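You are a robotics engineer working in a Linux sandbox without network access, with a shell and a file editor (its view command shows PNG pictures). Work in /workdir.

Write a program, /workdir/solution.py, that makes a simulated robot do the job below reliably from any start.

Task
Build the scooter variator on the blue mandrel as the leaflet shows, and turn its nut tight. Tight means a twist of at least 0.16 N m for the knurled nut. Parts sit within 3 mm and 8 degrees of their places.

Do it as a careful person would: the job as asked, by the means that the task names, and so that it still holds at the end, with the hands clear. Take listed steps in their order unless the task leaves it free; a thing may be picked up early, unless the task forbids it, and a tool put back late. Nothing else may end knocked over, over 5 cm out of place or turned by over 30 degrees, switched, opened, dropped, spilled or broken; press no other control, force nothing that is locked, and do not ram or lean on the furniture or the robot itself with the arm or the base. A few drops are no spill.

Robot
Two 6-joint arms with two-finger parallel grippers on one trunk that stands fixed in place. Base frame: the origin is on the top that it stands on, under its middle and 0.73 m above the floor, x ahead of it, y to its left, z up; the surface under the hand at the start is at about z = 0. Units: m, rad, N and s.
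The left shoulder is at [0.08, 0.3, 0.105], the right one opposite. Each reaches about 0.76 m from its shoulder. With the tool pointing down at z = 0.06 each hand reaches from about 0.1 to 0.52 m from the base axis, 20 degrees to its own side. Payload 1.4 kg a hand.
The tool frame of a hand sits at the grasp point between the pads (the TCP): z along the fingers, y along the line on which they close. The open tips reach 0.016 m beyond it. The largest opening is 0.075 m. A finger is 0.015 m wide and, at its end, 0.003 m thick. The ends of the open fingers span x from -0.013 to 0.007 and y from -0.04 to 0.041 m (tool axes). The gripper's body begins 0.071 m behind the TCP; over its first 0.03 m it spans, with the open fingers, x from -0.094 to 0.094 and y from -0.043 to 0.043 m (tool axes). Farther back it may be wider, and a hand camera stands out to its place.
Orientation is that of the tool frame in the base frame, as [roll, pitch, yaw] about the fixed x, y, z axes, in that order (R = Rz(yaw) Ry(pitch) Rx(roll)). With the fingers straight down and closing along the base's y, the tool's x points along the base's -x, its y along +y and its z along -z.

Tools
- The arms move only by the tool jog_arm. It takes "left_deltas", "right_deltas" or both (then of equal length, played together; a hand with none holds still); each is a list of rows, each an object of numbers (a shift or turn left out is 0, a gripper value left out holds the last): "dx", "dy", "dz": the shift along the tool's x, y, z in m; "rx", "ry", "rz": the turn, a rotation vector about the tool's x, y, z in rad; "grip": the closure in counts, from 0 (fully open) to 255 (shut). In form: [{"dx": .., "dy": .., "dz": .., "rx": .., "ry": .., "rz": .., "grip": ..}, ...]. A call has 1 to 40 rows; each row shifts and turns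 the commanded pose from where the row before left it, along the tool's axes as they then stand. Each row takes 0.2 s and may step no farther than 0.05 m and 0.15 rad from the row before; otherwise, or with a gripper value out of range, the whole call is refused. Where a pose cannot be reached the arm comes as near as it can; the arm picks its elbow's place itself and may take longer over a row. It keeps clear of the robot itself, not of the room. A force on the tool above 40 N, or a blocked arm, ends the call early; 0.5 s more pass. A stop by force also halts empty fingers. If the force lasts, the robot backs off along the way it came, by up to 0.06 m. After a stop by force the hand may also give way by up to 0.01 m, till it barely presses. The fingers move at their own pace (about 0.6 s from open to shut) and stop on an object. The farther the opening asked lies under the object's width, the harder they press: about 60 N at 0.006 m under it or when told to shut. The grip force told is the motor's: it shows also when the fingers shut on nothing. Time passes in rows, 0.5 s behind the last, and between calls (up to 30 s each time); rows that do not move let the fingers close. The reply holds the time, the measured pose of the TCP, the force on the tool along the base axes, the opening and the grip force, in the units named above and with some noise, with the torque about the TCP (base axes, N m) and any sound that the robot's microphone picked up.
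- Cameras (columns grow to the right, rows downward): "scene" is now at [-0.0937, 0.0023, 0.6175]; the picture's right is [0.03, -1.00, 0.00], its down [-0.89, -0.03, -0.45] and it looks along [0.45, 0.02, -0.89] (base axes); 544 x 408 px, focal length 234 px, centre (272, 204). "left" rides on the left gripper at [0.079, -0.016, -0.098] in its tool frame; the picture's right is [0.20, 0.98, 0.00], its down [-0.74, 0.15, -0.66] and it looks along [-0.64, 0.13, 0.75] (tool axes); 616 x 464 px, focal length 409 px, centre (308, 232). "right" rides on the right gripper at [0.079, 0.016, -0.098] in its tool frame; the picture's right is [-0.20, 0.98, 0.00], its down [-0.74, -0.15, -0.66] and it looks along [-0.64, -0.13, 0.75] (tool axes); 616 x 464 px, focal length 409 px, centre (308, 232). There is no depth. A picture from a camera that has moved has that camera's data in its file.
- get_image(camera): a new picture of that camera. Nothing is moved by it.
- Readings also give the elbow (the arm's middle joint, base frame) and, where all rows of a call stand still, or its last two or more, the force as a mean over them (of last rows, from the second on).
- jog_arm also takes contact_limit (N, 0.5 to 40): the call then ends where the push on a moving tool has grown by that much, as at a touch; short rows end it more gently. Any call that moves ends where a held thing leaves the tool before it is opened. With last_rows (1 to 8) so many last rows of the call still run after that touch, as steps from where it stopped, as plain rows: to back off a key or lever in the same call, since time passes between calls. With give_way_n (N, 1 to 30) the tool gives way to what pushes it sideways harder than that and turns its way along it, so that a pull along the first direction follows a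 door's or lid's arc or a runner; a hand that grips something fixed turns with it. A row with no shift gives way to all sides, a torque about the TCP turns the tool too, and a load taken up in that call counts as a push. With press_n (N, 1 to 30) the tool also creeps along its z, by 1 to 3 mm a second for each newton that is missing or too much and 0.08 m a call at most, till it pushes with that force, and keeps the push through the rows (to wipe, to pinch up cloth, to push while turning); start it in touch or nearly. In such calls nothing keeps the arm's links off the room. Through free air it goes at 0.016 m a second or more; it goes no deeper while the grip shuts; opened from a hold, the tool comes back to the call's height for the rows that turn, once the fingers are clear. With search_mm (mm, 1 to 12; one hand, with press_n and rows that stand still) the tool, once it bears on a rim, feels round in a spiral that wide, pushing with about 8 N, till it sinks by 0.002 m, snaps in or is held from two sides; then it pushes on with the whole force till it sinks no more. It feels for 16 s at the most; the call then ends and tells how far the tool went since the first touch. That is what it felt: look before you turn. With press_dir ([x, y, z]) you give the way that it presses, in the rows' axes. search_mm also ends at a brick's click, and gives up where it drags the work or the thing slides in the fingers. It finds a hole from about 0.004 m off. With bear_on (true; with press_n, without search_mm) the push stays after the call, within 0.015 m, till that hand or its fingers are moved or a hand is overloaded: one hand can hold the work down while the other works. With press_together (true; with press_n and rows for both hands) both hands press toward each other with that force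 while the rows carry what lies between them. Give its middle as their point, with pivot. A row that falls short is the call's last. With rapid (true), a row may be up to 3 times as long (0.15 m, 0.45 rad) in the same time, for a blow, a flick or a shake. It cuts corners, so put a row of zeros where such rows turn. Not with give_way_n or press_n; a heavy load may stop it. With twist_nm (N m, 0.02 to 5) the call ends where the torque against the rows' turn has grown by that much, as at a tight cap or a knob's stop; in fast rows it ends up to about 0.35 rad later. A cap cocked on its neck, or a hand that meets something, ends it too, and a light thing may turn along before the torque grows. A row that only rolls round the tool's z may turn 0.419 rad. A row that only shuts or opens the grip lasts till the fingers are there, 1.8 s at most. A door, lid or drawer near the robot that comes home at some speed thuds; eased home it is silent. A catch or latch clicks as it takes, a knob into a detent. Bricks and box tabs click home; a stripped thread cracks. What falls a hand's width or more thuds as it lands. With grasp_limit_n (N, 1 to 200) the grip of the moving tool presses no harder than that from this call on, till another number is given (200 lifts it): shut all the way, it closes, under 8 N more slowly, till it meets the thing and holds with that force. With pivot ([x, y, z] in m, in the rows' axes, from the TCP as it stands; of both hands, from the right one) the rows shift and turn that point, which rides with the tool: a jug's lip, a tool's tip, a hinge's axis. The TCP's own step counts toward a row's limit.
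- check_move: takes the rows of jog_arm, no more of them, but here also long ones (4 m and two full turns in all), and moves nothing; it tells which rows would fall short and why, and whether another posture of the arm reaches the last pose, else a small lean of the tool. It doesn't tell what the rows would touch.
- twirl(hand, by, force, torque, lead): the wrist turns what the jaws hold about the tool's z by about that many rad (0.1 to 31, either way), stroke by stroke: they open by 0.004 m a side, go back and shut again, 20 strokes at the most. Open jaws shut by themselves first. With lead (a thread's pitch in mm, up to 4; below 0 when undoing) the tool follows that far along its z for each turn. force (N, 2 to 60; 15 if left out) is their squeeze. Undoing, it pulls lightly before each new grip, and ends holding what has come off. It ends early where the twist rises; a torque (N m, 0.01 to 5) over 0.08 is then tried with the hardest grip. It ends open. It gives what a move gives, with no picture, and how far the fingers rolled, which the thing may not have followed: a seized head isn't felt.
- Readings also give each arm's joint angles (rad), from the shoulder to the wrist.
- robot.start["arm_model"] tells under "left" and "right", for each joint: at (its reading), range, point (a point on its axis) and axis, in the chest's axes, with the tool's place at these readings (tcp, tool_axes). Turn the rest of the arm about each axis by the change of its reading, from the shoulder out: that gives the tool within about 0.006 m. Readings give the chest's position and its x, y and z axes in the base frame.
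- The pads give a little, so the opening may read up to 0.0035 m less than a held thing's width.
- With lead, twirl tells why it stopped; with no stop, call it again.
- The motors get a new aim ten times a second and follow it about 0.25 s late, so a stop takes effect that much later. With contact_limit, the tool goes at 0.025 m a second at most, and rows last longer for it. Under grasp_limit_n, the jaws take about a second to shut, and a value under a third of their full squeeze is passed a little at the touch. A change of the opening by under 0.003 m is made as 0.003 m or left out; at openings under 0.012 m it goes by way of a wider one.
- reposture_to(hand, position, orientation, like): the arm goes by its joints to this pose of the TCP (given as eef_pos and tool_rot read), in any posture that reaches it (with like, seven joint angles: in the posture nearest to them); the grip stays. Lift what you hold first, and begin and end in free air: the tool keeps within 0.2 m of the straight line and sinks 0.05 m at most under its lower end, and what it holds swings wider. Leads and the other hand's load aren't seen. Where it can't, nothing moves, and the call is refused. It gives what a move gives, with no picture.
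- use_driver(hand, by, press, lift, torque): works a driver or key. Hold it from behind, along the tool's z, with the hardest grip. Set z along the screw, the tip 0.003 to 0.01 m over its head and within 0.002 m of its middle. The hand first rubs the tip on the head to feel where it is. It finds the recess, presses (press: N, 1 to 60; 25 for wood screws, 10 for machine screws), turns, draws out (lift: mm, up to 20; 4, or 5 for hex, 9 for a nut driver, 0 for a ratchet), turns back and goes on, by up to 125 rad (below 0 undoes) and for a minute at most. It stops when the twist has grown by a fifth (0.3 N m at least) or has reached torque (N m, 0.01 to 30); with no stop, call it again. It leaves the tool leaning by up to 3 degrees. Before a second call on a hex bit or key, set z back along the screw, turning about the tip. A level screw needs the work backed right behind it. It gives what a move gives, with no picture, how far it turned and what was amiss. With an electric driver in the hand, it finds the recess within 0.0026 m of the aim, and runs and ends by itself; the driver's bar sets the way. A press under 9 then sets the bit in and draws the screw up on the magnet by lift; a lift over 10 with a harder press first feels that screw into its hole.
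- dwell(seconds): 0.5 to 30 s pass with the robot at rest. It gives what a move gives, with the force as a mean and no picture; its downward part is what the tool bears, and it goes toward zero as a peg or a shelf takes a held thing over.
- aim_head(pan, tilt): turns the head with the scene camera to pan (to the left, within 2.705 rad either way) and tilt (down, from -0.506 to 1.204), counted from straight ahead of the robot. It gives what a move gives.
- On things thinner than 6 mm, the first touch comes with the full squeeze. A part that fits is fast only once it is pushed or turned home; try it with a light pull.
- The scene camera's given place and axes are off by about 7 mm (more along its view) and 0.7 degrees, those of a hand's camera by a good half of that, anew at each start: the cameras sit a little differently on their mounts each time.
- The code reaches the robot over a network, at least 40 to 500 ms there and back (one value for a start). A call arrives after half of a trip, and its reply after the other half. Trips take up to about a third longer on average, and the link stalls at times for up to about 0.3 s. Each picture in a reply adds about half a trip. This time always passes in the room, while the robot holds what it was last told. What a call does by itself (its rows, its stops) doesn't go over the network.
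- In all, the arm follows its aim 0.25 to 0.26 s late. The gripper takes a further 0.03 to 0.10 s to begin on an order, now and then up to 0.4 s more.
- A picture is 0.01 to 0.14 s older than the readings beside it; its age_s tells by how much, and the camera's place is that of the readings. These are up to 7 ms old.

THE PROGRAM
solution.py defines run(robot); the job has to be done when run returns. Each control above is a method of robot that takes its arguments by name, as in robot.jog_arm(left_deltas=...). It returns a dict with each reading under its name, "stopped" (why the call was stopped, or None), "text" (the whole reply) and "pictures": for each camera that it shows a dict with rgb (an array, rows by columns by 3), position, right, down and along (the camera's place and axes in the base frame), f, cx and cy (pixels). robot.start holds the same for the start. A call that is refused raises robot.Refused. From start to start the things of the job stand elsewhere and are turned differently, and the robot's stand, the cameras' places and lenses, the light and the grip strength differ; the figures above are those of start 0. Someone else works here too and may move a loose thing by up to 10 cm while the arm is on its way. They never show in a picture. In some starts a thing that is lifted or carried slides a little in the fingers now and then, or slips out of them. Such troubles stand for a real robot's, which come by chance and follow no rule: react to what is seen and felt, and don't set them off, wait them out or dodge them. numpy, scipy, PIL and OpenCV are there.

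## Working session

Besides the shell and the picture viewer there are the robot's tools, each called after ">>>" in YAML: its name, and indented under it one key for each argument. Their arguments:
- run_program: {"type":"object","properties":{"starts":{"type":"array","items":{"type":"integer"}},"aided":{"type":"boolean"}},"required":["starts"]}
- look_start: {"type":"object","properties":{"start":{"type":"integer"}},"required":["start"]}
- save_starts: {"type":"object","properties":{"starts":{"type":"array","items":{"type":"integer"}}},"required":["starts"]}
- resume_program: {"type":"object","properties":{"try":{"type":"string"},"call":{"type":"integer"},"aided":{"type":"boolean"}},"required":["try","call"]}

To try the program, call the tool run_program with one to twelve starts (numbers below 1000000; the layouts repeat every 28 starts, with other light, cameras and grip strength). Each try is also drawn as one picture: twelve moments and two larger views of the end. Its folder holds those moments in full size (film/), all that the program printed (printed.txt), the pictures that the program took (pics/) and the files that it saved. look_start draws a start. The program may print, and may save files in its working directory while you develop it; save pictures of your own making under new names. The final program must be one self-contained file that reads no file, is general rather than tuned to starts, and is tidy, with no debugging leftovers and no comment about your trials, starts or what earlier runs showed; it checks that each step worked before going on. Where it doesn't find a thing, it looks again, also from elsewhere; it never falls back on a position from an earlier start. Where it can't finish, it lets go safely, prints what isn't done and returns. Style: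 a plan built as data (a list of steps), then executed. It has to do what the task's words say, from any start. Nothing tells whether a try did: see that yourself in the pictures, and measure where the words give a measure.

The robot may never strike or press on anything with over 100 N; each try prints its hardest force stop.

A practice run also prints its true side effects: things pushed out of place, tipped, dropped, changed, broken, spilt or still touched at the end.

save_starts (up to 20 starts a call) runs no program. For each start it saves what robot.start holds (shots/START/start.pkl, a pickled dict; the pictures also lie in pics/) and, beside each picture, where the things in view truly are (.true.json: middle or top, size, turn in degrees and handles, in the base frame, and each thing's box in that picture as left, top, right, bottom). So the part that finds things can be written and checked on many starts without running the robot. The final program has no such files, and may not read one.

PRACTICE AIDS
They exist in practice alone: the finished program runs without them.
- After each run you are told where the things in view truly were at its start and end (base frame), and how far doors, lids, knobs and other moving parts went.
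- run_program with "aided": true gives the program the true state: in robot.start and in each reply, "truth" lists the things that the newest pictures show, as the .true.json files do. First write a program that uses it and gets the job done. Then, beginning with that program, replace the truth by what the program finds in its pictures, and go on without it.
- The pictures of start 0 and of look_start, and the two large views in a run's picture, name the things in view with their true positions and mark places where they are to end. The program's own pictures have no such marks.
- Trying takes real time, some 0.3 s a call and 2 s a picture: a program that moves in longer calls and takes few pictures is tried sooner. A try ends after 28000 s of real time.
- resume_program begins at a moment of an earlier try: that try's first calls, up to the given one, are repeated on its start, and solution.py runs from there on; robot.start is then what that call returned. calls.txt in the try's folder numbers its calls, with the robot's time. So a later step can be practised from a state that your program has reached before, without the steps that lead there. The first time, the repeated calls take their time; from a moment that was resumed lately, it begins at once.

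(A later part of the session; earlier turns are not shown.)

```bash
cd /workdir && cat src/head.py src/c_kinds.py src/d_arm.py
```

```text
"""Builds the scooter variator on its mandrel and turns the nut tight.

The hand cameras first survey the bench; their pictures calibrate the arms, map the obstacles and show the parts.
The steps of PLAN then follow one another. Each is steered and checked by fitting the parts' edges to new pictures.
The left arm builds; the right arm fetches what the left one cannot take.
"""
import itertools
import re
import os  #DEV
os.environ["OPENBLAS_NUM_THREADS"] = "1"  #DEV
from collections import namedtuple

import cv2
import numpy as np
from scipy import ndimage
from scipy.sparse import coo_matrix
from scipy.spatial import ConvexHull, cKDTree
from scipy.spatial.transform import Rotation

cv2.setNumThreads(1)
# ---------------------------------------------------------------- the parts

SHAFT_TOP = 0.13
SIDEWAYS, OVERTURNED = rot_x(90 * DEG), rot_x(180 * DEG)
Grip = namedtuple('Grip', 'tool width cost')


def grips(width, centre, closing, approach, pitches, depths, cost=0.0):
    """Grips across a width (mm) at a centre. They pitch about the closing line; the tips reach a depth past the centre."""
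    axes = np.c_[np.cross(closing, approach), closing, approach]
    return [Grip(Pose(np.multiply(centre, MM), axes @ rot_y(-pitch * DEG)) @ Pose([0, 0, (depth - 15.5) * MM]),
                 width * MM, cost + 0.004 * abs(pitch - pitches[0]) + 0.06 * abs(depth - depths[0]))
            for pitch in pitches for depth in depths]


def from_above(width, height, depths, closing=(0, 1, 0), cost=0.0):
    return grips(width, (0, 0, height), closing, -UP, (20, 10, 0, 30, 40, 50, -10, -20, -30, -40), depths, cost)


def when_lying(width, height):
    """Slanted grips by which a ring that lies on its side can be set upright."""
    return [grip for side in (1, -1)
            for grip in grips(width, (0, 0, height), (0, 1, 0), -UP, side * np.array([55, 65, 75]), (3,), 0.5)]


def all_round(width, centre, closing, depths, cost):
    """Grips from every side that is square to the closing line."""
    return [grip for pitch in range(0, 360, 15)
            for grip in grips(width, centre, closing, np.roll(closing, 1), (pitch,), depths, cost)]


def fin_grip(pitch):
    """A grip across three fins of the fixed pulley; the fingers' straight edges slant in under its rim."""
    axes = rot_y(-(90 + pitch) * DEG)
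    return Grip(Pose([0.0492, 0, 0.009], axes) @ Pose([-0.008, 0, -0.0045]), 0.0445, 0.04 * abs(pitch - 47))


class Kind:
    """A sort of part.

    It looks the same when it is turned by its period about z, and also overturned if it is reversible.
    It is mostly found in one of its usual attitudes, but may fall into a rare one.
    It lies at one of its heights (mm), and weighs about so many newtons.
    """

    def __init__(self, name, shape, colour, grips=(), period=0, reversible=False, usual=(np.eye(3),), rare=(),
                 heights=(0,), weight=0.2):
        self.name, self.shape, self.colour, self.grips, self.period = name, shape.done(), colour, grips, period * DEG
        self.usual, self.rare, self.heights, self.weight = usual, rare, np.multiply(heights, MM), weight
        self.large = shape.radius > 30 * MM
        self.likenesses = Pose.stack([self.centred(rot_z(angle * DEG) @ flip).shifted(shape.middle)
                                      for angle in np.arange(0, 360, period or 10)
                                      for flip in (np.eye(3), OVERTURNED)[:1 + reversible]])

    def centred(self, R):
        return Pose(-R @ self.shape.middle, R)

    def resting(self, R, xy=(0, 0), height=0.0):
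        """The pose in which it lies with these axes on a level support."""
        pose = self.centred(R)
        return pose.shifted([*xy, height - pose(self.shape.points)[:, 2].min()])

    def settled(self, pose):
        """The pose into which it tips on the bench when it is let go."""
        ups = [R[2] @ like for R in self.usual + self.rare for like in self.likenesses.R]
        up = pose.R @ max(ups, key=lambda up: pose.R[2] @ up)
        return self.resting(exp(unit(np.cross(up, UP)) * angle_between(up, UP)) @ pose.R, pose(self.shape.middle)[:2])

    def stances(self, attitudes, xy, heights):
        step = min(15 * DEG, 3 * MM / self.shape.radius)
        return [self.resting(rot_z(yaw) @ R, xy, height) for R in attitudes for height in heights for yaw in
                np.arange(0, self.period + 1e-6 if abs(R[2, 2]) > 0.5 else 2 * np.pi if self.period else np.pi, step)]


def tube(bore, radius, height, chamfer, sort=Shape):
    return sort(int(radius) + 2).turned((bore, 0, height), (radius - chamfer, 0, height),
                                        (radius, chamfer, height - chamfer))


MANDREL = Kind('mandrel', Shape(57).turned(
    (0, 0, 130), (5.05, 0, 130), (5.05, 0, 127.2), (5.9, 0, 127.2), (5.9, 0, 110), (6.95, 0, 108.3), (6.95, 0, 42.4),
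    (15, 0, 42.4), (15, 0, 25), (53, 0, 25), (55, 0, 23)), 'blue')
FIXED_PULLEY = Kind(
    'fixed pulley', Shape(56).turned((7.15, 9, 21), (12, 9, 21), (54, 9, 11.5)).prism(box(26, 52, 1.2), 0, 9, 15), 'grey',
    [fin_grip(pitch) for pitch in (47, 43, 51, 55, 59)], period=24, heights=(25, 0), weight=2.9)
SHIM = Kind('shim', tube(7.4, 12, 4, 0.1), 'gold', from_above(24, 2, (4, 2.5, 1)), reversible=True, heights=(15, 0))
BOSS = Kind('boss', tube(7.2, 12, 34, 0.8), 'grey', from_above(24, 23, (8,)) + when_lying(24, 21), reversible=True,
            rare=(SIDEWAYS,), weight=0.7)
SLIDING_PULLEY = Kind(
    'sliding pulley', Shape(56).turned((12.2, 0, 32), (16, 0.8, 32), (17, 1, 31), (17, 1, 12.5), (43, 6.6, 12.5),
                                       (43, 6.6, 30.7), (45.5, 7.2, 30.7), (45.5, 7.2, 12.3), (54, 9, 12.3))
    .prism([(16.2, 0), (40.6, -14.1), (43, 0), (40.6, 14.1)], 12.5, 22, 6)
    .prism(box(32, 42.5, 8.1), 12.5, np.array([12.6, 24, 24, 12.6]), 6, 30 * DEG)
    .prism(box(36, 44, 1.9), 12.5, 46.5, 3), 'grey',
    [grip for angle in range(0, 120, 10) for grip in from_above(34, 28, (3,), rot_z(angle * DEG)[:, 1])], period=120,
    weight=2.8)
ROLLER = Kind(
    'roller', tube(2.3, 10, 15, 0.8, Barrel).circle(7, 0).circle(7, 15), 'orange',
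    grips(15, (0, 0, 7.5), UP, (1, 0, 0), (0,), (-1, 0.5, -2.5)) + grips(15, (0, 0, 7.5), UP, (1, 0, 0), (0,), (-4.5,), 0.8)
    + [grip for pitch in range(0, 180, 10) for grip in grips(20, (0, 0, 7.5), (0, 1, 0), -UP, (pitch,), (4, 2), 0.6)],
    reversible=True, usual=(SIDEWAYS, np.eye(3)), heights=(0, 7))
RAMP_PLATE = Kind(
    'ramp plate', Shape(43).turned((7.1, 0, 18), (13, 0, 18)).prism(notched_disc(41.6, 29.6, 7.05), 5, 7.5).circle(13, 7.5),
    'gold', [grip for angle in range(0, 120, 10) for grip in from_above(26, 14, (4, 2), rot_z(angle * DEG)[:, 1])], period=120,
    weight=1.0)
SLIDE_FACE = [(9.5, 17), (9.5, 8), (6.5, 8), (6.5, 1.2), (5.3, 0), (3.55, 0), (2.35, 1.2)]
SLIDE = Kind(
    'slide', Shape(13).prism(slotted(-6, 5.8, 9.5, -0.5, 2.35), 8, 17, edges=False)
    .prism(slotted(-6, 5.8, 6.5, -0.5, 2.35), 1.2, 8, edges=False)
    .traced([(-6, 0, 17), (-6, 9.5, 17), (5.8, 9.5, 17), (5.8, 2.35, 17), (-0.5, 2.35, 17), (-0.5, 0, 17)],
            [(5.8, y, z) for y, z in SLIDE_FACE + [(2.35, 17)]], [(-6, y, z) for y, z in SLIDE_FACE + [(0, 1.4)]],
            [(-6, 9.5, 8), (5.8, 9.5, 8)], [(-6, 6.5, 1.2), (5.8, 6.5, 1.2)],
            [(-0.5, 2.35, 17), (-0.5, 2.35, 1.4), (-0.5, 0, 1.4)]), 'white',
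    [grip for side in (1, -1) for grip in from_above(19, 12.5, (2.5, 1), (0, side, 0))
     + all_round(19, (0, 0, 12), (0, side, 0), (0,), 0.5) + all_round(12, (0, 0, 10), (side, 0, 0), (2, 0), 1.0)],
    period=360, rare=(OVERTURNED, rot_y(90 * DEG), rot_y(-90 * DEG), SIDEWAYS, SIDEWAYS.T))
SPACER = Kind('spacer', tube(7.5, 13, 10, 0.3), 'grey', from_above(26, 5.5, (4, 2)) + when_lying(26, 7), reversible=True,
              rare=(SIDEWAYS,))
NUT = Kind('nut', tube(6, 16, 14, 0.8), 'grey', from_above(32, 8, (5, 3)) + when_lying(32, 9), reversible=True,
           rare=(SIDEWAYS,), weight=0.6)

PULLEY_REST = Kind('pulley rest', Shape(33).turned((0, 0, 44), (7, 0, 44), (7, 0, 25), (19, 0, 25), (19, 0, 8), (32, 0, 8)),
                   'wood')
SHIM_REST = Kind('shim rest', Shape(30).prism(box(-22, 22, 18), 0, 3).prism(box(-4.5, 4.5, 18), 3, 15), 'wood', period=180)
RACK = Kind('rack', Shape(82).prism(box(-72, 72, 36), 0, 8).prism(np.add(box(-72, 72, 2), (0, 10)), 8, 10, 2)
            .prism(np.add(box(-72, 72, 2), (0, 30)), 8, 10, 2), 'wood', period=180)

KIT = {MANDREL: 1, SLIDING_PULLEY: 1, FIXED_PULLEY: 1, RAMP_PLATE: 1, ROLLER: 6, SHIM: 1, NUT: 1, SPACER: 1, BOSS: 1,
       SLIDE: 3}


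class Part:
    """A thing on the bench. It may be fitted to the stack, staged for the left arm, caught aloft on the stack, or lost."""

    def __init__(self, kind, pose):
        self.kind, self.pose, self.score = kind, pose, 0.0
        self.fitted = self.staged = self.aloft = self.lost = False

    @property
    def middle(self):
        return self.pose(self.kind.shape.middle)

    def support(self):
        """The height of the usual support that it lies on."""
        lowest = self.pose(self.kind.shape.points)[:, 2].min()
        return self.kind.heights[abs(self.kind.heights - lowest).argmin()]

    def is_usual(self):
        return any(self.pose.R[2] @ (R[2] @ like) > 0.9 for R in self.kind.usual for like in self.kind.likenesses.R)
# ---------------------------------------------------------------- the arms

JOINTS_LOW = np.array([-2.583, -1.536, 0.035, -1.536, 0.25, -2.059])
JOINTS_HIGH = np.array([3.019, 2.059, 3.054, 1.536, 2.89, 2.059])
UPPER_ARM, FOREARM, FOREARM_BEND, WRIST_LINK = 0.264, np.hypot(0.245, 0.06), np.arctan2(0.06, 0.245), 0.074
LINKS = np.array([UPPER_ARM, FOREARM, WRIST_LINK])
WRIST_TO_TCP = np.array([0.044, 0.0, 0.1663])
JOINT_PLAY = np.array([0.007, 0.017, 0.018, 0.021, 0.019, 0.014])
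USUAL_LAG = np.array([[-8, 0, -21, -24, -16, -14], [7, 5, 14, 23, 16, 13]]) * 1e-3
LAG_BY_REACH = np.array([[0, -23, 0, 0, 0, 0], [0, 12.5, 0, 0, 0, 0]]) * 1e-3
STIFFNESS = np.array([80, 80, 80, 10, 10, 10])
SAG = np.array([[0, 5, 0, 0, 0, 0], [0, 2.8, 3.2, 0, 0, 0], [0, 1.4, 1.7, 4.5, 0, 0]]) * 1e-3
WIDEST = 0.075

TIPS = np.array([0.0, 0.0, 0.012])
FINGER_TIP = Hull(block((-6.7, 7.1), (0, 2), (15.5,)), block((-28, 7.3), (0, 6.3), (-13.5,)))
FINGER = Hull(block((-28, 7.3), (0, 6.3), (-13.5,)), block((-62, 7.4), (1, 22.5), (-52,)),
              block((-80, 7.4), (2, 25), (-71,)))
FINGER_ROOM = Hull(FINGER.corners / MM, block((-28, 7.3), (-4.5,), (-17,)), block((-80, 7.4), (-4.5,), (-71,)))
HAND = [Hull(block((-94, 8), (-46, 46), (-100, -71)), block((-84, -60), (-46, 46), (-57,))),
        Hull(drum(35, (-200, -100), -44, 8)), Hull(block((-15, 102), (-32, 32), (-125, -92)))]
ROBOT_BODY = np.concatenate([
    column((0.007, 0, 0.004), (0.007, 0, 0.012), 0.056), column((0.007, 0, 0), (-0.16, 0, 0.6), 0.032),
    *(column((0.06, y, 0), (0.06, y, 0.14), 0.05) for y in (0.3, -0.3)),
    *(column((0.06, y - 0.07, 0.004), (0.06, y + 0.07, 0.004), 0.04) for y in (0.3, -0.3))])


def link_angles(q):
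    """How far the upper arm, the forearm and the wrist's link lean from plumb."""
    return np.cumsum(q[..., 1:4], -1) - [0, FOREARM_BEND, 0]


def sag(q):
    """How far the joints give under the arm's weight."""
    return np.sin(link_angles(q)) @ SAG


def lifted(q, by):
    """Joint readings with the shoulder raised by this angle."""
    return np.clip(q - by * np.array([0, 1, -0.25, 0, 0, 0]), JOINTS_LOW + 0.1, JOINTS_HIGH - 0.1)


def row(a, b):
    """The row of jog_arm that leads from one pose to another."""
    return dict(zip(('dx', 'dy', 'dz', 'rx', 'ry', 'rz'), (a.inv() @ b - Pose()).tolist()))


class Arm:
    """One arm: its kinematics, corrected by the calibration, and moves that make up for the joints' friction."""

    def __init__(self, robot, name):
        self.robot, self.name = robot, name
        self.side = 1 if name == 'left' else -1
        self.base = np.array([0.06, 0.3 * self.side, 0.0])
        self.offsets, self.shift = np.zeros(6), np.zeros(3)
        self.lag = USUAL_LAG
        self.read(robot.start)
        self.command = self.first_joints = self.q
        self.given_mount = self.nominal(self.q).inv() @ camera_pose(robot.start['pictures'][name])
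        self.mount = self.rough_mount = self.given_mount
        self.bench_tint = None
        self.held = self.in_hand = self.width = None
        self.way_out, self.mishaps = [], []

    def links(self, q):
        """The places of the shoulder, the elbow, the forearm's end and the wrist."""
        angles = link_angles(q)
        r, z = np.cumsum([0.02, *LINKS * np.sin(angles)]), np.cumsum([0.105, *LINKS * np.cos(angles)])
        return self.base + np.c_[r * np.cos(q[0]), -self.side * r * np.sin(q[0]), z]

    def nominal(self, q):
        R = (rot_z(-self.side * q[0]) @ rot_y(q[1] + q[2] + q[3] - np.pi) @ rot_x(self.side * (q[4] - np.pi / 2))
             @ rot_z(self.side * q[5]) @ DOWN)
        return Pose(self.links(q)[-1] + R @ WRIST_TO_TCP, R)

    def nominal_joints(self, pose):
        """The joint angles for a pose or an array of poses; NaN where the arm is too short."""
        wrist = pose.p - pose.R @ WRIST_TO_TCP - self.base
        heading = bearing(wrist)
        c, s, axes = np.cos(heading)[..., None], np.sin(heading)[..., None], pose.R @ DOWN
        ahead, aside = c * axes[..., 0, :] + s * axes[..., 1, :], c * axes[..., 1, :] - s * axes[..., 0, :]
        pitch = np.arctan2(ahead[..., 2], axes[..., 2, 2]) + np.pi
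        r = norm(wrist[..., :2]) - 0.02 - WRIST_LINK * np.sin(pitch)
        z = wrist[..., 2] - 0.105 - WRIST_LINK * np.cos(pitch)
        cosine = (r * r + z * z - UPPER_ARM ** 2 - FOREARM ** 2) / (2 * UPPER_ARM * FOREARM)
        bend = np.arccos(np.where(abs(cosine) < 0.97, cosine, np.nan))
        shoulder = np.arctan2(r, z) - np.arctan2(FOREARM * np.sin(bend), UPPER_ARM + FOREARM * np.cos(bend))
        elbow = bend + FOREARM_BEND
        return np.stack([-self.side * heading, shoulder, elbow, pitch - shoulder - elbow,
                         np.pi / 2 - self.side * np.arcsin(np.clip(aside[..., 2], -1, 1)),
                         self.side * np.arctan2(aside[..., 0], aside[..., 1])], -1)

    def pose(self, q=None):
        """Where the tool truly is at these readings."""
        q = self.q if q is None else q
        return self.nominal(q + self.offsets + sag(q)).shifted(self.shift)

    def joints(self, pose):
        q = self.nominal_joints(pose.shifted(-self.shift)) - self.offsets
        return q - sag(q)

    @staticmethod
    def leeway(q):
        """How far the joints are from where they cannot go.

        That is past their limits, with the camera against the forearm, or with the wrist over the shoulder.
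        """
        limits = (np.minimum(q - JOINTS_LOW, JOINTS_HIGH - q) - JOINT_PLAY).min(-1)
        camera = np.max([1.62 - abs(q[..., 5]), 1.05 - q[..., 3], (q[..., 4] - np.pi / 2) * np.sign(q[..., 5]) + 0.12], 0)
        wrist_out = 0.02 + np.sin(link_angles(q)) @ LINKS
        return np.nan_to_num(np.min([limits, camera, 5 * (wrist_out - 0.05)], 0), nan=-1.0)

    def read(self, reply):
        """Takes over the readings; the tool's pose tells the joints more finely than their own angles do."""
        self.gap, self.angles = reply[self.name + '_finger_gap'], list(reply[self.name + '_joint angles'])
        axes = Rotation.from_euler('xyz', reply[self.name + '_tool_rot']).as_matrix()
        fine, coarse = self.nominal_joints(Pose(reply[self.name + '_eef_pos'], axes)), np.delete(self.angles, 2)
        self.q = fine if abs(fine - coarse).max() < 0.03 else coarse

    def rows(self, commands):
        """Rows of jog_arm that lead through these joint commands, and the command at the end of each."""
        rows, ends, last = [], [], self.command
        for command in commands:
            for count in itertools.count(1):
                between = np.linspace(last, command, count + 1)
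                steps = [row(self.nominal(a), self.nominal(b)) for a, b in zip(between, between[1:])]
                if (norm(np.reshape([list(step.values()) for step in steps], (-1, 2, 3))) < (0.048, 0.145)).all():
                    break
            rows += steps
            ends += list(between[1:])
            last = command
        return rows, ends

    def check(self, rows):
        return self.robot.check_move(**{self.name + '_deltas': rows[:40]})['text']

    def send(self, commands, **options):
        """Plays the commands; a stop that was asked for by an option is told in the reply, any other is a trouble."""
        rows, ends = self.rows(commands)
        for first in range(0, len(rows), 40):
            reply = self.robot.jog_arm(**{self.name + '_deltas': rows[first:first + 40]}, **options)
            self.read(reply)
            self.command = ends[first:first + 40][-1]
            if reply['stopped'] or 'out of reach' in reply['text']:
                self.command = self.q
                if 'commanded pose is now' not in reply['text']:
                    self.anchor()
                if 'amount asked' in (reply['stopped'] or ''):
                    break
                raise Trouble(f"the {self.name} arm stopped: {reply['stopped'] or 'out of reach'}")
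        if self.held and not self.is_holding():
            raise Trouble(f'the {self.held.kind.name} has slipped out')
        return reply

    def anchor(self):
        """Makes sure that the robot's commanded pose is the one that is reckoned with here."""
        pose = self.nominal(self.command)
        try:
            self.read(self.robot.reposture_to(hand=self.name, position=pose.p.tolist(), like=self.angles,
                                              orientation=Rotation.from_matrix(pose.R).as_euler('xyz').tolist()))
        except self.robot.Refused as refusal:
            print(f'The {self.name} arm keeps its aim: {refusal}')

    def is_holding(self):
        return self.width - 5 * MM < self.gap < self.width + 4 * MM

    def burden(self, q):
        """How much farther the soft joints must be told to go to bear the held part."""
        if not self.held:
            return np.zeros(6)
        middle = self.in_hand(self.held.kind.shape.middle)
        rises = np.array([self.nominal(q + step)(middle)[2] for step in 1e-4 * np.eye(6)]) - self.nominal(q)(middle)[2]
        return self.held.kind.weight * rises / 1e-4 / STIFFNESS

    def lags(self, q):
        """By how much the commands have to lead the joints downward and upward; the shoulder's friction grows with reach."""
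        return self.lag + LAG_BY_REACH * np.sin(link_angles(q)[:2]).sum() + self.burden(q)

    def commands(self, path):
        """Commands that lead each joint in the way that it has to go, or leave it stuck; and these ways."""
        commands, ways, last = [], np.zeros(6), self.q
        for q in path:
            moving = abs(q - last) > 0.0015
            ways, last = np.where(moving, np.sign(q - last), ways), np.where(moving, q, last)
            down, up = self.lags(q)
            commands.append(np.clip(q + (up + down) / 2 + ways * (up - down) / 2, JOINTS_LOW + 0.004, JOINTS_HIGH - 0.004))
        return commands, ways

    def follow(self, path, learn=0.0, rest=2, **options):
        """Moves through these joint readings; a short move through free air may teach the lags."""
        commands, ways = self.commands(path)
        before = self.q, self.command, self.lag.copy()  #DEV
        reply = self.send(commands + commands[-1:] * rest, **options)
        joints(sys._getframe(1).f_code.co_name, self, before, path, commands, ways, learn, self.burden(path[-1]))  #DEV
        surprise = learn * np.clip(path[-1] - self.q, -0.01, 0.01)
        self.lag = np.clip(self.lag + np.where([ways < 0, ways > 0], surprise, 0), USUAL_LAG - 0.012, USUAL_LAG + 0.012)
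        return reply

    def line(self, goal, step):
        """The joint readings along a straight way to the goal."""
        here = self.pose()
        twist = goal - here
        count = int(max(norm(twist[:3]) / step, norm(twist[3:]) / 0.08)) + 1
        path = self.joints(Pose.stack([here.nudged(twist * k / count) for k in range(1, count + 1)]))
        if self.leeway(path).min() < -0.03:
            raise Trouble(f'the {self.name} arm cannot reach')
        return list(path)

    def go_straight(self, goal, step=10 * MM, **options):
        return self.follow(self.line(goal, step), **options)

    def settle(self, goal, within=(1.2 * MM, 1.2 * MM), point=TIPS, tries=6, side=UP, anew=False, learn=0.25):
        """Lands the joints that are off, again and again, till a point of the tool reads as at the goal.

        The joints stick and slip, so each backs off and comes anew, as the tool comes from that side.
        The tolerances are those along the arm and across it.
        """
        q = self.joints(goal)
        if self.leeway(q) < -0.03:
            raise Trouble(f'the {self.name} arm cannot reach')
        descent = np.nan_to_num(q - self.joints(goal.shifted(6 * MM * unit(side))))
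        ways = np.where(abs(descent) > 1e-3, np.sign(descent), 1)
        for attempt in range(tries):
            error = (goal(point) - self.pose()(point)) @ rot_z(-self.side * q[0])
            askew = (abs(q - self.q) > 0.012) | (anew and attempt == 0)
            along, across = abs(error[0]) > within[0] or abs(error[2]) > 1.5 * MM, abs(error[1]) > within[1]
            off = askew | np.array([across, along, along, along, across, across])
            if not off.any():
                break
            if attempt == 3:
                self.anchor()
            back = np.where(off, q - ways * np.maximum(abs(descent), 0.01), self.q)
            self.follow([back, back, np.where(off, q, self.q)], learn)

    def grip(self, gap, **options):
        counts = int(np.clip(round(255 * (1 - gap / WIDEST)), 0, 255))
        self.read(self.robot.jog_arm(**{self.name + '_deltas': [{'grip': counts}]}, **options))

    def picture(self):
        return self.robot.get_image(camera=self.name)['pictures'][self.name]

    def look(self):
        return View(self.picture(), self)

    def clearance(self, q, gap, obstacles, load=None):
        """The room, up to 30 mm, between the obstacle points or the bench and the arm with its load (hull, in hand)."""
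        tool = self.pose(q)
        near = (obstacles - tool.p) @ tool.R
        near = near[(near[:, 2] < (0.14 if load else 0.046)) & (abs(near[:, :2]) < 0.135).all(1)]
        beside = near[(abs(near[:, 1]) < gap / 2 + 0.055) & (near[:, 0] < 0.037) & (near[:, 2] < 0.046)]
        beside[:, 1] = abs(beside[:, 1]) - gap / 2
        behind = near[near[:, 2] < -0.04]
        rooms = [30 * MM]
        for hull, points, allowance, reach in ([(FINGER_TIP, beside, 0, gap / 2), (FINGER_ROOM, beside, 0.7 * MM, gap / 2)]
                                               + [(hull, behind, 4 * MM, 0) for hull in HAND]):
            lowest = tool.p[2] + min((hull.corners * [1, side, 1] + [0, side * reach, 0]).dot(tool.R[2]).min()
                                     for side in (1, -1))
            rooms.append(min(hull.distance(points), lowest) - allowance)
        if load:
            hull, in_hand = load
            rooms += [hull.distance(in_hand.inv()(near)), (tool @ in_hand)(hull.corners)[:, 2].min()]
        links = self.links(q + self.offsets)[1:] + self.shift
        high = obstacles[obstacles[:, 2] > links[:, 2].min() - 0.07]
        return min(rooms + [min(distance_to_line(high, a, b), b[2]) - 0.04 for a, b in zip(links, links[1:])])

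    def is_barred(self, tool):
        """Tells whether the robot keeps the hand from this pose or its surroundings, as too near to its own body."""
        q = self.joints(tool)
        body, links = tool.inv()(ROBOT_BODY), self.links(q)[1:]
        room = min([hull.distance(body) for hull in HAND + [FINGER]]
                   + [distance_to_line(ROBOT_BODY, a, b) - 0.04 for a, b in zip(links, links[1:])])
        if room > 60 * MM and q[2] < 2.3:
            return False
        way = [*np.linspace(self.command, lifted(q, 0.5), 6), lifted(q, 0.25)]
        poses = [*map(self.nominal, way)] + [self.nominal(q).shifted([*xy, -3 * MM]) for xy in ring(8 * MM, 6)]
        short = re.search(r'short: row ([\d, ]+)', self.check([row(a, b) for a, b in zip(poses, poses[1:])]))
        return bool(short) and int(short[1].split(',')[-1]) >= len(way)

    def hold(self):
        return Grip(self.in_hand.inv(), self.width, 0)

    def load(self):
        return self.held and (self.held.kind.shape.hull, self.in_hand)

    def sweep(self, a, b, step):
        """Joint readings from a to b, no more than about a step apart at any point of the hand."""
        poses = [self.pose(q) for q in np.linspace(a, b, 5)]
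        length = sum(max(norm((y - x)[:3]), 0.27 * norm((y - x)[3:])) for x, y in zip(poses, poses[1:]))
        return list(np.linspace(a, b, int(length / step) + 2)[1:])

    def detours(self, a, b):
        """Lists of joint readings to pass on the way from a to b, the plainest first."""
        yield []
        for by in (0.15, 0.3, 0.5, 0.8):
            yield from ([lifted((a + b) / 2, 1.5 * by)], [lifted(a, by)], [lifted(b, by)],
                        [lifted(a, by), lifted(b, by)])
        chance = np.random.default_rng(0)
        for _ in range(150):
            yield [lifted(q + chance.normal(0, 0.25, 6), chance.uniform(0, 0.9)) for q in (a, b)]

    def room(self, q, obstacles):
        return self.clearance(q, self.gap, obstacles, self.load())

    def way_up(self, q, obstacles):
        """Joint readings from these straight upward, as far as that gains the room that it takes to travel."""
        if self.leeway(q) < -0.03:
            raise Trouble(f'the {self.name} arm cannot reach')
        path, room = [q], self.room(q, obstacles)
        for height in np.arange(1, 9) * 10 * MM:
            higher = self.joints(self.pose(q).raised(height))
            if room > 10 * MM or self.leeway(higher) < 0 or (more := self.room(higher, obstacles)) < room - MM:
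                break
            path, room = path + [higher], more
        return path

    def cross(self, goal, obstacles):
        """Goes to these joint readings on a way that keeps clear of the obstacles."""
        ends = [(self.pose(q), self.room(q, obstacles)) for q in (self.q, goal)]
        leeway = min(0.0, self.leeway(self.q), self.leeway(goal)) - 0.02

        def is_clear(q):
            here = self.pose(q)
            need = min(18 * MM, *(has - 1.5 * MM + 0.12 * norm(here.p - end.p) for end, has in ends))
            return self.leeway(q) >= leeway and self.room(q, obstacles) >= need

        for vias in self.detours(self.q, goal):
            legs = list(zip([self.q] + vias, vias + [goal]))
            if all(is_clear(q) for a, b in legs for q in self.sweep(a, b, 15 * MM)):
                path = [q for a, b in legs for q in self.sweep(a, b, 34 * MM) + [b]]
                path[-2] = 0.8 * path[-1] + 0.2 * (path[-3] if len(path) > 2 else self.q)
                if 'every row' in self.check(self.rows(self.commands(path)[0])[0]):
                    self.follow(path)
                    return self.anchor()
        raise Trouble(f'the {self.name} arm finds no free way')

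    def travel(self, goal, obstacles, stay_above=False):
        """Goes to these joint readings; where there is little room, it leaves upward and arrives from above."""
        down = self.way_up(goal, obstacles)[::-1]
        up = self.way_up(self.q, obstacles)[1:] if self.leeway(self.q) > 0 else []
        if up:
            self.follow(up)
        self.cross(down[0], obstacles)
        if down[1:] and not stay_above:
            self.settle(self.pose(down[0]), (2 * MM, 2 * MM), tries=2)
            self.follow(down[1:])

    def posture(self, heading, radius, height, lean):
        """The joint readings for a tool that leans outward at this place."""
        return self.joints(Pose(self.base + rot_z(heading) @ [radius, 0, height], rot_z(heading) @ rot_y(-lean) @ DOWN))

    def rise(self):
        """Lifts the hand straight up from where it starts."""
        self.anchor()
        out = self.pose().p - self.base
        self.go_straight(self.pose(self.posture(bearing(out), norm(out[:2]), 0.24, 35 * DEG)), 20 * MM)

    def park(self, obstacles):
        q = self.posture(self.side * 50 * DEG, 0.27, 0.3, 40 * DEG)
        if abs(q - self.q).max() > 0.1:
            self.travel(q, obstacles)

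    def viewpoint(self, target, distance, heading, tilt, roll):
        """The joint readings at which the camera sees the target past the fingers, along a ray tilted from plumb."""
        ray = unit(self.mount.R @ [0, -0.27, 1])
        across = unit(np.cross(ray, [1, 0, 0]))
        in_tool = np.c_[np.cross(across, ray), across, ray]
        ahead = bearing(target - self.base)
        in_room = rot_z(ahead + heading) @ rot_y(-tilt) @ rot_z(roll - heading) @ DOWN
        R = in_room @ in_tool.T
        return self.joints(Pose(target - distance * in_room[:, 2] - R @ self.mount.p, R))
```

```bash
cd /workdir && cat src/j_plan.py src/k_job.py
```

```text
# ---------------------------------------------------------------- choosing grips

Hold = namedtuple('Hold', 'cost tool spare part', defaults=(None,))
Plan = namedtuple('Plan', 'cost grip pick place')
Goal = namedtuple('Goal', 'poses lift drop', defaults=(12 * MM,))
HAND_CORNERS = np.concatenate([hull.corners for hull in HAND])
OPENING, LET_GO = 12 * MM, 6 * MM


def narrowed(goal, pose):
    return goal._replace(poses=Pose.stack([pose]))


def entry(tool, kind):
    """The shift from a grip to where the open fingers are clear of the part."""
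    if kind is FIXED_PULLEY:
        return -unit(tool.R[..., 2] * [1, 1, 0]) * 20 * MM
    return (min(kind.shape.height, 20 * MM) + 12 * MM) * UP


def strain(arm, tools, shifts):
    """How awkward these tool poses, and the same shifted, are for the arm; infinite where it cannot take them."""
    joints = [arm.joints(tools.shifted(shift)) for shift in shifts]
    leeway = np.min([arm.leeway(q) for q in joints], 0)
    cost = 0.4 * fade(leeway, 0.25, 0.0) + 0.04 * abs(joints[0][..., 5]) + 0.1 * abs(joints[0][..., 4] - np.pi / 2)
    for mishap in arm.mishaps:
        cost = cost + 0.6 * (norm(tools.p - mishap.p) < 20 * MM) * fade((tools.R * mishap.R).sum((-1, -2)), 2.3, 3)
    low = tools.p[..., 2] + (tools.R[..., 2, :] @ HAND_CORNERS.T).min(-1) < 3 * MM
    elbow = np.min([q[..., 2] for q in joints], 0)
    return np.where((leeway > 0.0) & (elbow > 0.62) & ~low, cost + 0.5 * fade(elbow, 0.9, 0.4), np.inf)


def best_hold(arm, costs, tools, judge, limit):
    """The cheapest of the tool poses, once the judge has added its cost (and any spare height) to each."""
    best = Hold(limit, None, 0.0)
    for k in np.argsort(costs):
        if costs[k] >= best.cost:
            break
        cost, spare = judge(tools[k])
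        if costs[k] + cost < best.cost and not arm.is_barred(tools[k]):
            best = Hold(costs[k] + cost, tools[k], spare)
    return best


def crowding(room):
    return 0.5 * fade(room, 4 * MM, 0.8 * MM) if room > 0.8 * MM else np.inf


def is_roomy(arm, tool, width, obstacles):
    q = arm.joints(tool)
    return arm.leeway(q) > 0 and arm.clearance(q, width + OPENING, obstacles) > 0


def nearby(obstacles, place):
    return obstacles[norm(obstacles[:, :2] - place[:2]) < 0.33]


def plan_place(arm, grip, goal, obstacles, limit=np.inf):
    """How to put the part, held with this grip, at one of the goal's poses; it may be let go a little above."""
    def judge(tool):
        for spare in np.array([0, 1.5, 3, 5, 8, 12, 17, 23]) * MM:
            if spare <= goal.drop:
                room = arm.clearance(arm.joints(tool.raised(spare)), grip.width + LET_GO, obstacles)
                if room > 0.8 * MM:
                    above = (arm.clearance(arm.joints(tool.raised(goal.lift * share)), grip.width + LET_GO, obstacles)
                             for share in (0.35, 0.7, 1))
                    return crowding(min(room, *above)) + spare / 0.02, spare
        return np.inf, 0.0

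    tools = goal.poses @ grip.tool
    best = best_hold(arm, strain(arm, tools, (0, goal.lift * UP)), tools, judge, limit)
    return best._replace(part=best.tool and best.tool @ grip.tool.inv())


def plainest_place(arm, kind, goal, obstacles):
    """The best of the plain grips for putting a part at the goal, as a plan without a pick."""
    best = Plan(3.0, None, None, None)
    for grip in kind.grips:
        if grip.cost < 0.3 and (place := plan_place(arm, grip, goal, obstacles, best.cost - grip.cost)).tool:
            best = Plan(grip.cost + place.cost, grip, None, place)
    return best


def picks(arm, kind, pose, grip):
    """The strains and the tool poses of all the ways to take a part with this grip."""
    tools = pose @ kind.likenesses @ grip.tool
    return strain(arm, tools, (0, entry(tools, kind), 35 * MM * UP)), tools


def plan_pick(arm, kind, pose, grip, obstacles, limit=np.inf):
    """How to take a part with this grip; the part's own skin is among the obstacles."""
    def judge(tool):
        q, outside = arm.joints(tool), arm.joints(tool.shifted(entry(tool, kind)))
        room = arm.clearance(q, grip.width + OPENING, obstacles)
        if room > 0.8 * MM and arm.clearance(q, grip.width + 5 * MM, obstacles) > 0:
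            return crowding(min(room, arm.clearance(outside, grip.width + OPENING, obstacles) - 2 * MM)), 0.0
        return np.inf, 0.0

    return best_hold(arm, *picks(arm, kind, pose, grip), judge, limit)


def can_pick(arm, kind, pose, obstacles, limit=np.inf):
    around = nearby(np.r_[obstacles, pose(kind.shape.skin)], pose.p)
    return any(plan_pick(arm, kind, pose, grip, around, limit - grip.cost).tool for grip in kind.grips)


def plan_move(arm, kind, pose, goal, obstacles, limit=3.0):
    """The best way for this arm to take a part from its pose to the goal; None if there is none."""
    around_pick = nearby(np.r_[obstacles, pose(kind.shape.skin)], pose.p)
    around_place = nearby(obstacles, goal.poses.p.mean(0))
    places = [strain(arm, goal.poses @ grip.tool, (0, goal.lift * UP)).min() for grip in kind.grips]
    least = [grip.cost + picks(arm, kind, pose, grip)[0].min() + place for grip, place in zip(kind.grips, places)]
    best = Plan(limit, None, None, None)
    for k in np.argsort(least):
        if least[k] >= best.cost - 0.05:
            break
        grip = kind.grips[k]
        pick = plan_pick(arm, kind, pose, grip, around_pick, best.cost - grip.cost - places[k])
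        place = pick.tool and plan_place(arm, grip, goal, around_place, best.cost - grip.cost - pick.cost)
        if place and place.tool:
            best = Plan(grip.cost + pick.cost + place.cost, grip, pick, place)
    return best if best.grip else None
# ---------------------------------------------------------------- knowing where things are

SEATS = {FIXED_PULLEY: 0.0333, SHIM: 0.0543, BOSS: 0.0583, SLIDING_PULLEY: 0.0543, RAMP_PLATE: 0.0873, SPACER: 0.1053,
         NUT: 0.1153}
ROLLER_SEAT, SLIDE_SEAT = Pose([0.028, 0.0075, 0.023], SIDEWAYS), Pose([0.036, 0, 0.0325])
FINE = (5, 4, 3, 2, 2, 1.5)


def lost(part, what):
    """Marks a part as one that has to be found again, and gives the trouble to raise."""
    part.lost, part.fitted = True, False
    return Trouble(f'the {part.kind.name} {what}')


def alike(kind, poses):
    """All the poses that look like these."""
    both = Pose.stack(poses)[:, None] @ kind.likenesses
    return Pose(both.p.reshape(-1, 3), both.R.reshape(-1, 3, 3))


def nearest_alike(kind, poses, pose):
    """The pose that looks like one of these and differs least from the given one."""
    options = alike(kind, poses)
    best = options[np.argmin(30 * norm(options.p - pose.p) - (options.R * pose.R).sum((1, 2)))]
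    return best if kind.period else best @ spin(log(best.R.T @ pose.R)[2])


class Watcher:
    """Keeps track of the loose parts, the held part and the stack on the mandrel, by the hands' cameras."""

    def __init__(self, robot):
        self.robot, self.bench = robot, Bench()
        self.arms = self.left, self.right = Arm(robot, 'left'), Arm(robot, 'right')
        self.mandrel = self.surveyed = self.middle = self.grid = None
        self.chance = np.random.default_rng(0)

    def survey(self):
        """Calibrates the arms, finds all the parts and maps the rest of the bench."""
        self.bench, self.mandrel = Bench(), None
        guess = mandrel_side([self.robot.start['pictures']['scene']])
        for arm in self.arms:
            arm.rise()
            arm.grip(WIDEST)
            find_fingers(arm, [self.robot.start['pictures'][arm.name], arm.picture()])
            arm.grip(0)
            arm.park(unknown_bench(guess or 0.0))
        if cached(self): return  #DEV
        self.middle = mandrel_side([self.robot.start['pictures']['scene'],
                                    self.robot.get_image(camera='scene')['pictures']['scene']]) or 0.2
        self.grid = Grid((-0.05, self.middle - 0.45), (0.72, 0.85), 2 * MM)
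        views, self.bench.clutter = [], unknown_bench(self.middle)
        for arm in self.arms:
            own = self.tour(arm, survey_stops(arm, self.middle, self.bench.clutter))
            arm.bench_tint = bench_tint(own, self.middle) if own else None
            for view in own:
                view.bench_tint = arm.bench_tint
            views += own
        dump('survey', (self.arms, views, self.middle))  #DEV
        matches = matched_features(views)
        calibrate(self.arms, views, matches)
        self.bench.take_stock(views, self.grid)
        calibrate(self.arms, views, np.r_[matches, self.bench.matched_parts(views)])
        self.bench.update(views, self.grid)
        views += self.look_for_missing()
        self.bench.add_rack(views, self.grid)
        self.bench.map_clutter(views, Grid((-0.1, self.middle - 0.55), (0.8, 1.05), 6 * MM))
        self.bench.clutter = np.r_[self.bench.clutter, beyond_survey(self.middle)]
        dump('cache', (self.arms, self.bench, self.middle))  #DEV
        self.begin_stack()

    def begin_stack(self):
        self.mandrel, = self.bench.all(MANDREL)
        self.mandrel.pose = self.surveyed = Pose(self.mandrel.pose.p * [1, 1, 0])
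        self.mandrel.fitted = True

    def stack(self):
        return [part for part in self.bench.parts if part.fitted]

    def seats(self, kind):
        """The places on the stack that are still free for this kind."""
        if kind in SEATS:
            outward = bearing(self.surveyed.p - self.left.base)
            yaws = {FIXED_PULLEY: (0, 12 * DEG), SLIDING_PULLEY: (outward, outward + np.pi),
                    RAMP_PLATE: [pulley.pose.yaw for pulley in self.bench.all(SLIDING_PULLEY)]}.get(kind, (0,))
            return [self.mandrel.pose @ Pose(SEATS[kind] * UP, rot_z(yaw - self.mandrel.pose.yaw)) for yaw in yaws]
        pulley, = self.bench.all(SLIDING_PULLEY)
        seats = ([pulley.pose @ spin(angle * DEG) @ ROLLER_SEAT for angle in range(30, 360, 60)] if kind is ROLLER else
                 [pulley.pose @ spin(angle * DEG) @ SLIDE_SEAT for angle in range(0, 360, 120)])
        return [seat for seat in seats
                if all(norm(seat(kind.shape.middle) - part.middle) > 10 * MM for part in self.bench.all(kind, True))]

    def above(self, pose, height):
        return pose.shifted(height * self.mandrel.pose.R[:, 2])

    # ------------------------------------------------ close looks

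    def see_part(self, part, view, turns=None):
        """Corrects a loose part's pose from a close picture."""
        kind, shape, screens = part.kind, part.kind.shape, self.bench.screens(part)
        level = part.pose if part.aloft else kind.settled(part.pose).raised(part.support())
        if turns is None:
            round_on_top = kind is FIXED_PULLEY or not kind.period and abs(level.R[2, 2]) > 0.5
            turns = np.array([0] if round_on_top else [0, -1, 1]) * min(10 * DEG, 3 * MM / shape.radius)
        free = freedom((3, 3, 2), (0.5, 0.5, 10 * (len(turns) > 1)))
        for reach, rises in ((7 * MM, (0, -4, 4)), (16 * MM, (0, -4, 4, -8, 8))):
            poses = [level.turned(turn, part.middle).raised(rise * MM) for rise in rises for turn in turns]
            found = locate(shape, poses, [view], reach, free, screens, count=6)
            if found.score > 0.48:
                break
        show('part', view, part, found, screens)  #DEV
        if found.score * fade(colour_share(kind, found.pose, [view]), -0.5, 0.2) < 0.35:
            raise lost(part, 'is not in its place')
        part.pose, part.lost = found.pose, False

    def see_fins(self, part):
        """Finds how the fixed pulley is turned; its fins show only from the side."""
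        for view in self.tour(self.left, [close_view(self.left, part.middle, (60, 54, 48), 0, self.bench.obstacles())], False):
            self.see_part(part, view, np.arange(-12, 12, 1.5) * DEG)

    def see_hold(self, arm, view, first=False):
        """Corrects the pose of the held part in the hand, where the picture shows enough of it."""
        part, shape, screens = arm.held, arm.held.kind.shape, self.bench.screens(arm.held)
        part.pose = guess = view.tool @ arm.in_hand
        if len(visible_edges(shape, guess, view, screens)[0]) < 0.6 * len(visible_edges(shape, guess, view, ())[0]):
            return
        swings = part.kind.period or abs(arm.in_hand.R[1, 2]) < 0.7
        free = freedom((1.5, 0.3, 1.5), (1.5, 5 * bool(swings), 1.5), view.tool.R)
        found = fit(shape, guess, [view], free, screens, FINE)
        if first or found.score < 0.8 * part.score:
            poses = [nudge_about(guess, np.r_[0, 0, 0, view.tool.R[:, 1] * turn * DEG], view.tool(TIPS))
                     for turn in ((0, -5, 5, -10, 10, -16, 16, -24, 24) if swings else (0,))]
            other = locate(shape, poses, [view], 7 * MM, free, screens, view.tool.R.T[::2], reaches=FINE)
            found = other if other.score > 1.1 * found.score else found
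        show('hold', view, part, found, screens, guess)  #DEV
        if found.score > 0.3:
            part.pose, part.score, arm.in_hand = found.pose, found.score, view.tool.inv() @ found.pose

    def see_stack(self, view, before=None, reaches=(5 * MM, 15 * MM)):
        """Moves the mandrel and all that is on it to where this picture has them; a part may be before them."""
        base, turning = self.mandrel.pose, bool(self.bench.all(SLIDING_PULLEY, True))
        group = Group([(part.kind.shape, base.inv() @ part.pose) for part in self.stack()])
        screens, guess = [(before.kind.shape, before.pose)] if before else [], self.surveyed @ spin(base.yaw)
        free, fits = freedom((2, 2, 1.5), (0.6, 0.6, 3 * turning)), []
        for reach in reaches:
            turns = np.arange(-1, 1.1, 0.25 if reach > 5 * MM else 1) * reach / 0.1 if turning else (0,)
            poses = [(base @ spin(turn)).raised(rise * MM) for turn in turns for rise in (0, -2.5, 2.5)]
            fits += [locate(group, poses, [view], reach, free, screens, axes, guess=guess)
                     for axes in (LEVEL, view.camera.R.T[:2])[:1 + (view.camera.R[2, 2] > -0.5)]]
            found = max(fits, key=lambda one: one.score)
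            if found.score > 0.38:
                break
        show('stack', view, group, found, screens, guess)  #DEV
        if found.score < 0.27:
            raise Trouble('the mandrel is not seen')
        moved = (found.pose(group.middle) - guess(group.middle)) * [1, 1, 0]
        self.surveyed = self.surveyed.shifted(moved * (0.3 if norm(moved) < 5 * MM else 1))
        for part in self.stack() + [before] * (before is not None and before is not view.arm.held):
            part.pose = found.pose @ base.inv() @ part.pose
        if self.bench.all(RAMP_PLATE, True):
            for part in self.bench.all(SLIDING_PULLEY) + self.bench.all(RAMP_PLATE):
                found = fit(part.kind.shape, part.pose, [view], freedom((0.2, 0.2, 0.3), (0, 0, 3), part.pose.R),
                            self.bench.screens(part), (6, 4, 3, 2, 2, 1.5))
                note('  yaw', part.kind.name, round(found.score, 2), (found.pose - part.pose)[5:] / DEG)  #DEV
                part.pose = part.pose @ spin(log(part.pose.R.T @ found.pose.R)[2])

    def see_seated(self, part, view):
        """Makes sure that the part sits where it was put, and counts it to the stack."""
        kind = part.kind
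        if not kind.large:
            part.pose = nearest_alike(kind, self.seats(kind), part.pose)
        part.fitted = kind.large
        self.see_stack(view, None if kind.large else part)
        screens = self.bench.screens(part)
        found = fit(kind.shape, part.pose, [view], freedom((1, 1, 2), (2, 2, 3)), screens, (6, 4, 3, 2, 2, 1.5))
        show('seated', view, part, found, screens)  #DEV
        if found.score < 0.3 or norm(found.pose(kind.shape.middle) - part.middle) > 2.5 * MM:
            raise lost(part, 'is not seen in its seat')
        part.fitted, part.lost = True, False

    def see_nut(self, view):
        """How high over its seat the nut is on the shaft."""
        nut, = self.bench.all(NUT)
        nut.fitted, nut.lost = False, True
        self.see_stack(view, nut)
        seat, screens = self.seats(NUT)[0], self.bench.screens(nut)
        found = locate(NUT.shape, [self.above(seat, height * MM) for height in range(-2, 18, 2)], [view], 0.6 * MM,
                       freedom((0.3, 0.3, 3), (1, 1, 0)), screens)
        show('nut', view, nut, found, screens, seat)  #DEV
        if found.score < 0.3:
            raise lost(nut, 'is not on the shaft')
        nut.pose, nut.fitted, nut.lost = found.pose, True, False
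        return (found.pose.p - seat.p)[2]

    # ------------------------------------------------ looking again

    def tour(self, arm, stops, park=True):
        """Pictures from those of the stops that the arm gets to."""
        views, stops, obstacles = [], [q for q in stops if q is not None], self.bench.obstacles(arm.held)
        while stops:
            try:
                arm.travel(stops.pop(int(np.argmin([abs(q - arm.q).max() for q in stops]))), obstacles)
                views.append(arm.look())
            except Trouble as trouble:
                print(f'A view is left out: {trouble}.')
        if park:
            arm.park(obstacles)
        return views

    def look_round(self, place):
        """Pictures of the bench round a place, by the hand that is nearer to it."""
        arm = self.right if place[1] < -0.1 and self.right.bench_tint is not None else self.left
        if arm is self.right:
            self.left.park(self.bench.obstacles())
        stops = [steep_view(arm, np.r_[place[:2] + shift, 0], roll, self.bench.obstacles(), 0.3)
                 for shift, roll in zip(ring(0.05, 3, bearing(place - arm.base)), (0, -100, 100))]
        self.bench.update(self.tour(arm, stops, arm is self.right), self.grid)

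    def look_for_missing(self):
        """Looks all over the bench, from ever new sides, till no part is missing; gives the pictures."""
        views = []
        for shift in ring(0.035, 3):
            if self.bench.missing():
                self.left.park(self.bench.obstacles())
                for arm in self.arms:
                    if arm.bench_tint is not None:
                        views += self.tour(arm, bench_stops(arm, self.middle, self.bench.obstacles(), shift))
                self.bench.update(views, self.grid)
        if self.bench.missing():
            raise Trouble('not found: ' + ', '.join(kind.name for kind in self.bench.missing()))
        return views

    def sight_stack(self, stops, reaches):
        """Pictures from these stops in which the stack is found, each with the pose that it has there."""
        for view in self.tour(self.left, stops, False):
            try:
                self.see_stack(view, reaches=np.multiply(reaches, MM))
                yield view, self.mandrel.pose
            except Trouble as trouble:
                print(f'A view is left out: {trouble}.')

    def stack_views(self):
        """Finds the stack from high above, then gives close pictures from three sides that are made to agree on it."""
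        arm = self.left
        list(self.sight_stack([steep_view(arm, self.mandrel.pose.p, 0, self.bench.obstacles())], (5, 15, 40, 110)))
        stops = [close_view(arm, self.mandrel.pose(0.09 * UP), tilts, side + self.chance.uniform(-25, 25), self.bench.obstacles())
                 for tilts, side in (((35, 45, 25), -70), ((10, 20, 30), 0), ((35, 45, 25), 70))]
        sights = list(self.sight_stack(stops, (5, 15, 40)))
        for view, pose in sights:
            view.place(self.mandrel.pose @ pose.inv() @ view.tool)
        return [view for view, _ in sights]

    def find_on_stack(self, part, views):
        """Tells whether a lost part lies in a seat, or is caught above one."""
        kind, screens = part.kind, self.bench.screens(part)
        seats = [seat @ spin(turn) for seat in self.seats(kind)
                 for turn in (np.arange(0, kind.period, 4 * DEG) if kind.large else (0,))]
        top = SHAFT_TOP - SEATS[kind] if kind in SEATS else 16 * MM
        poses = [self.above(seat, height) for seat in seats for height in np.arange(0, top + MM, 2.5 * MM)]
        found = locate(kind.shape, poses, views, 0.6 * MM, freedom((1, 1, 2), (3, 3, 3)), screens, count=6)
        show('again', views[0], part, found, screens)  #DEV
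        if found.score * fade(colour_share(kind, found.pose, views), -0.1, 0.35) < 0.35:
            return False
        seat = nearest_alike(kind, seats, found.pose)
        part.fitted = kind is NUT or norm((found.pose - seat)[:3]) < 2.5 * MM and norm((found.pose - seat)[3:]) < 7 * DEG
        part.pose = seat if part.fitted and kind not in SEATS else found.pose
        part.aloft, part.staged, part.lost = not part.fitted, True, False
        return True
```

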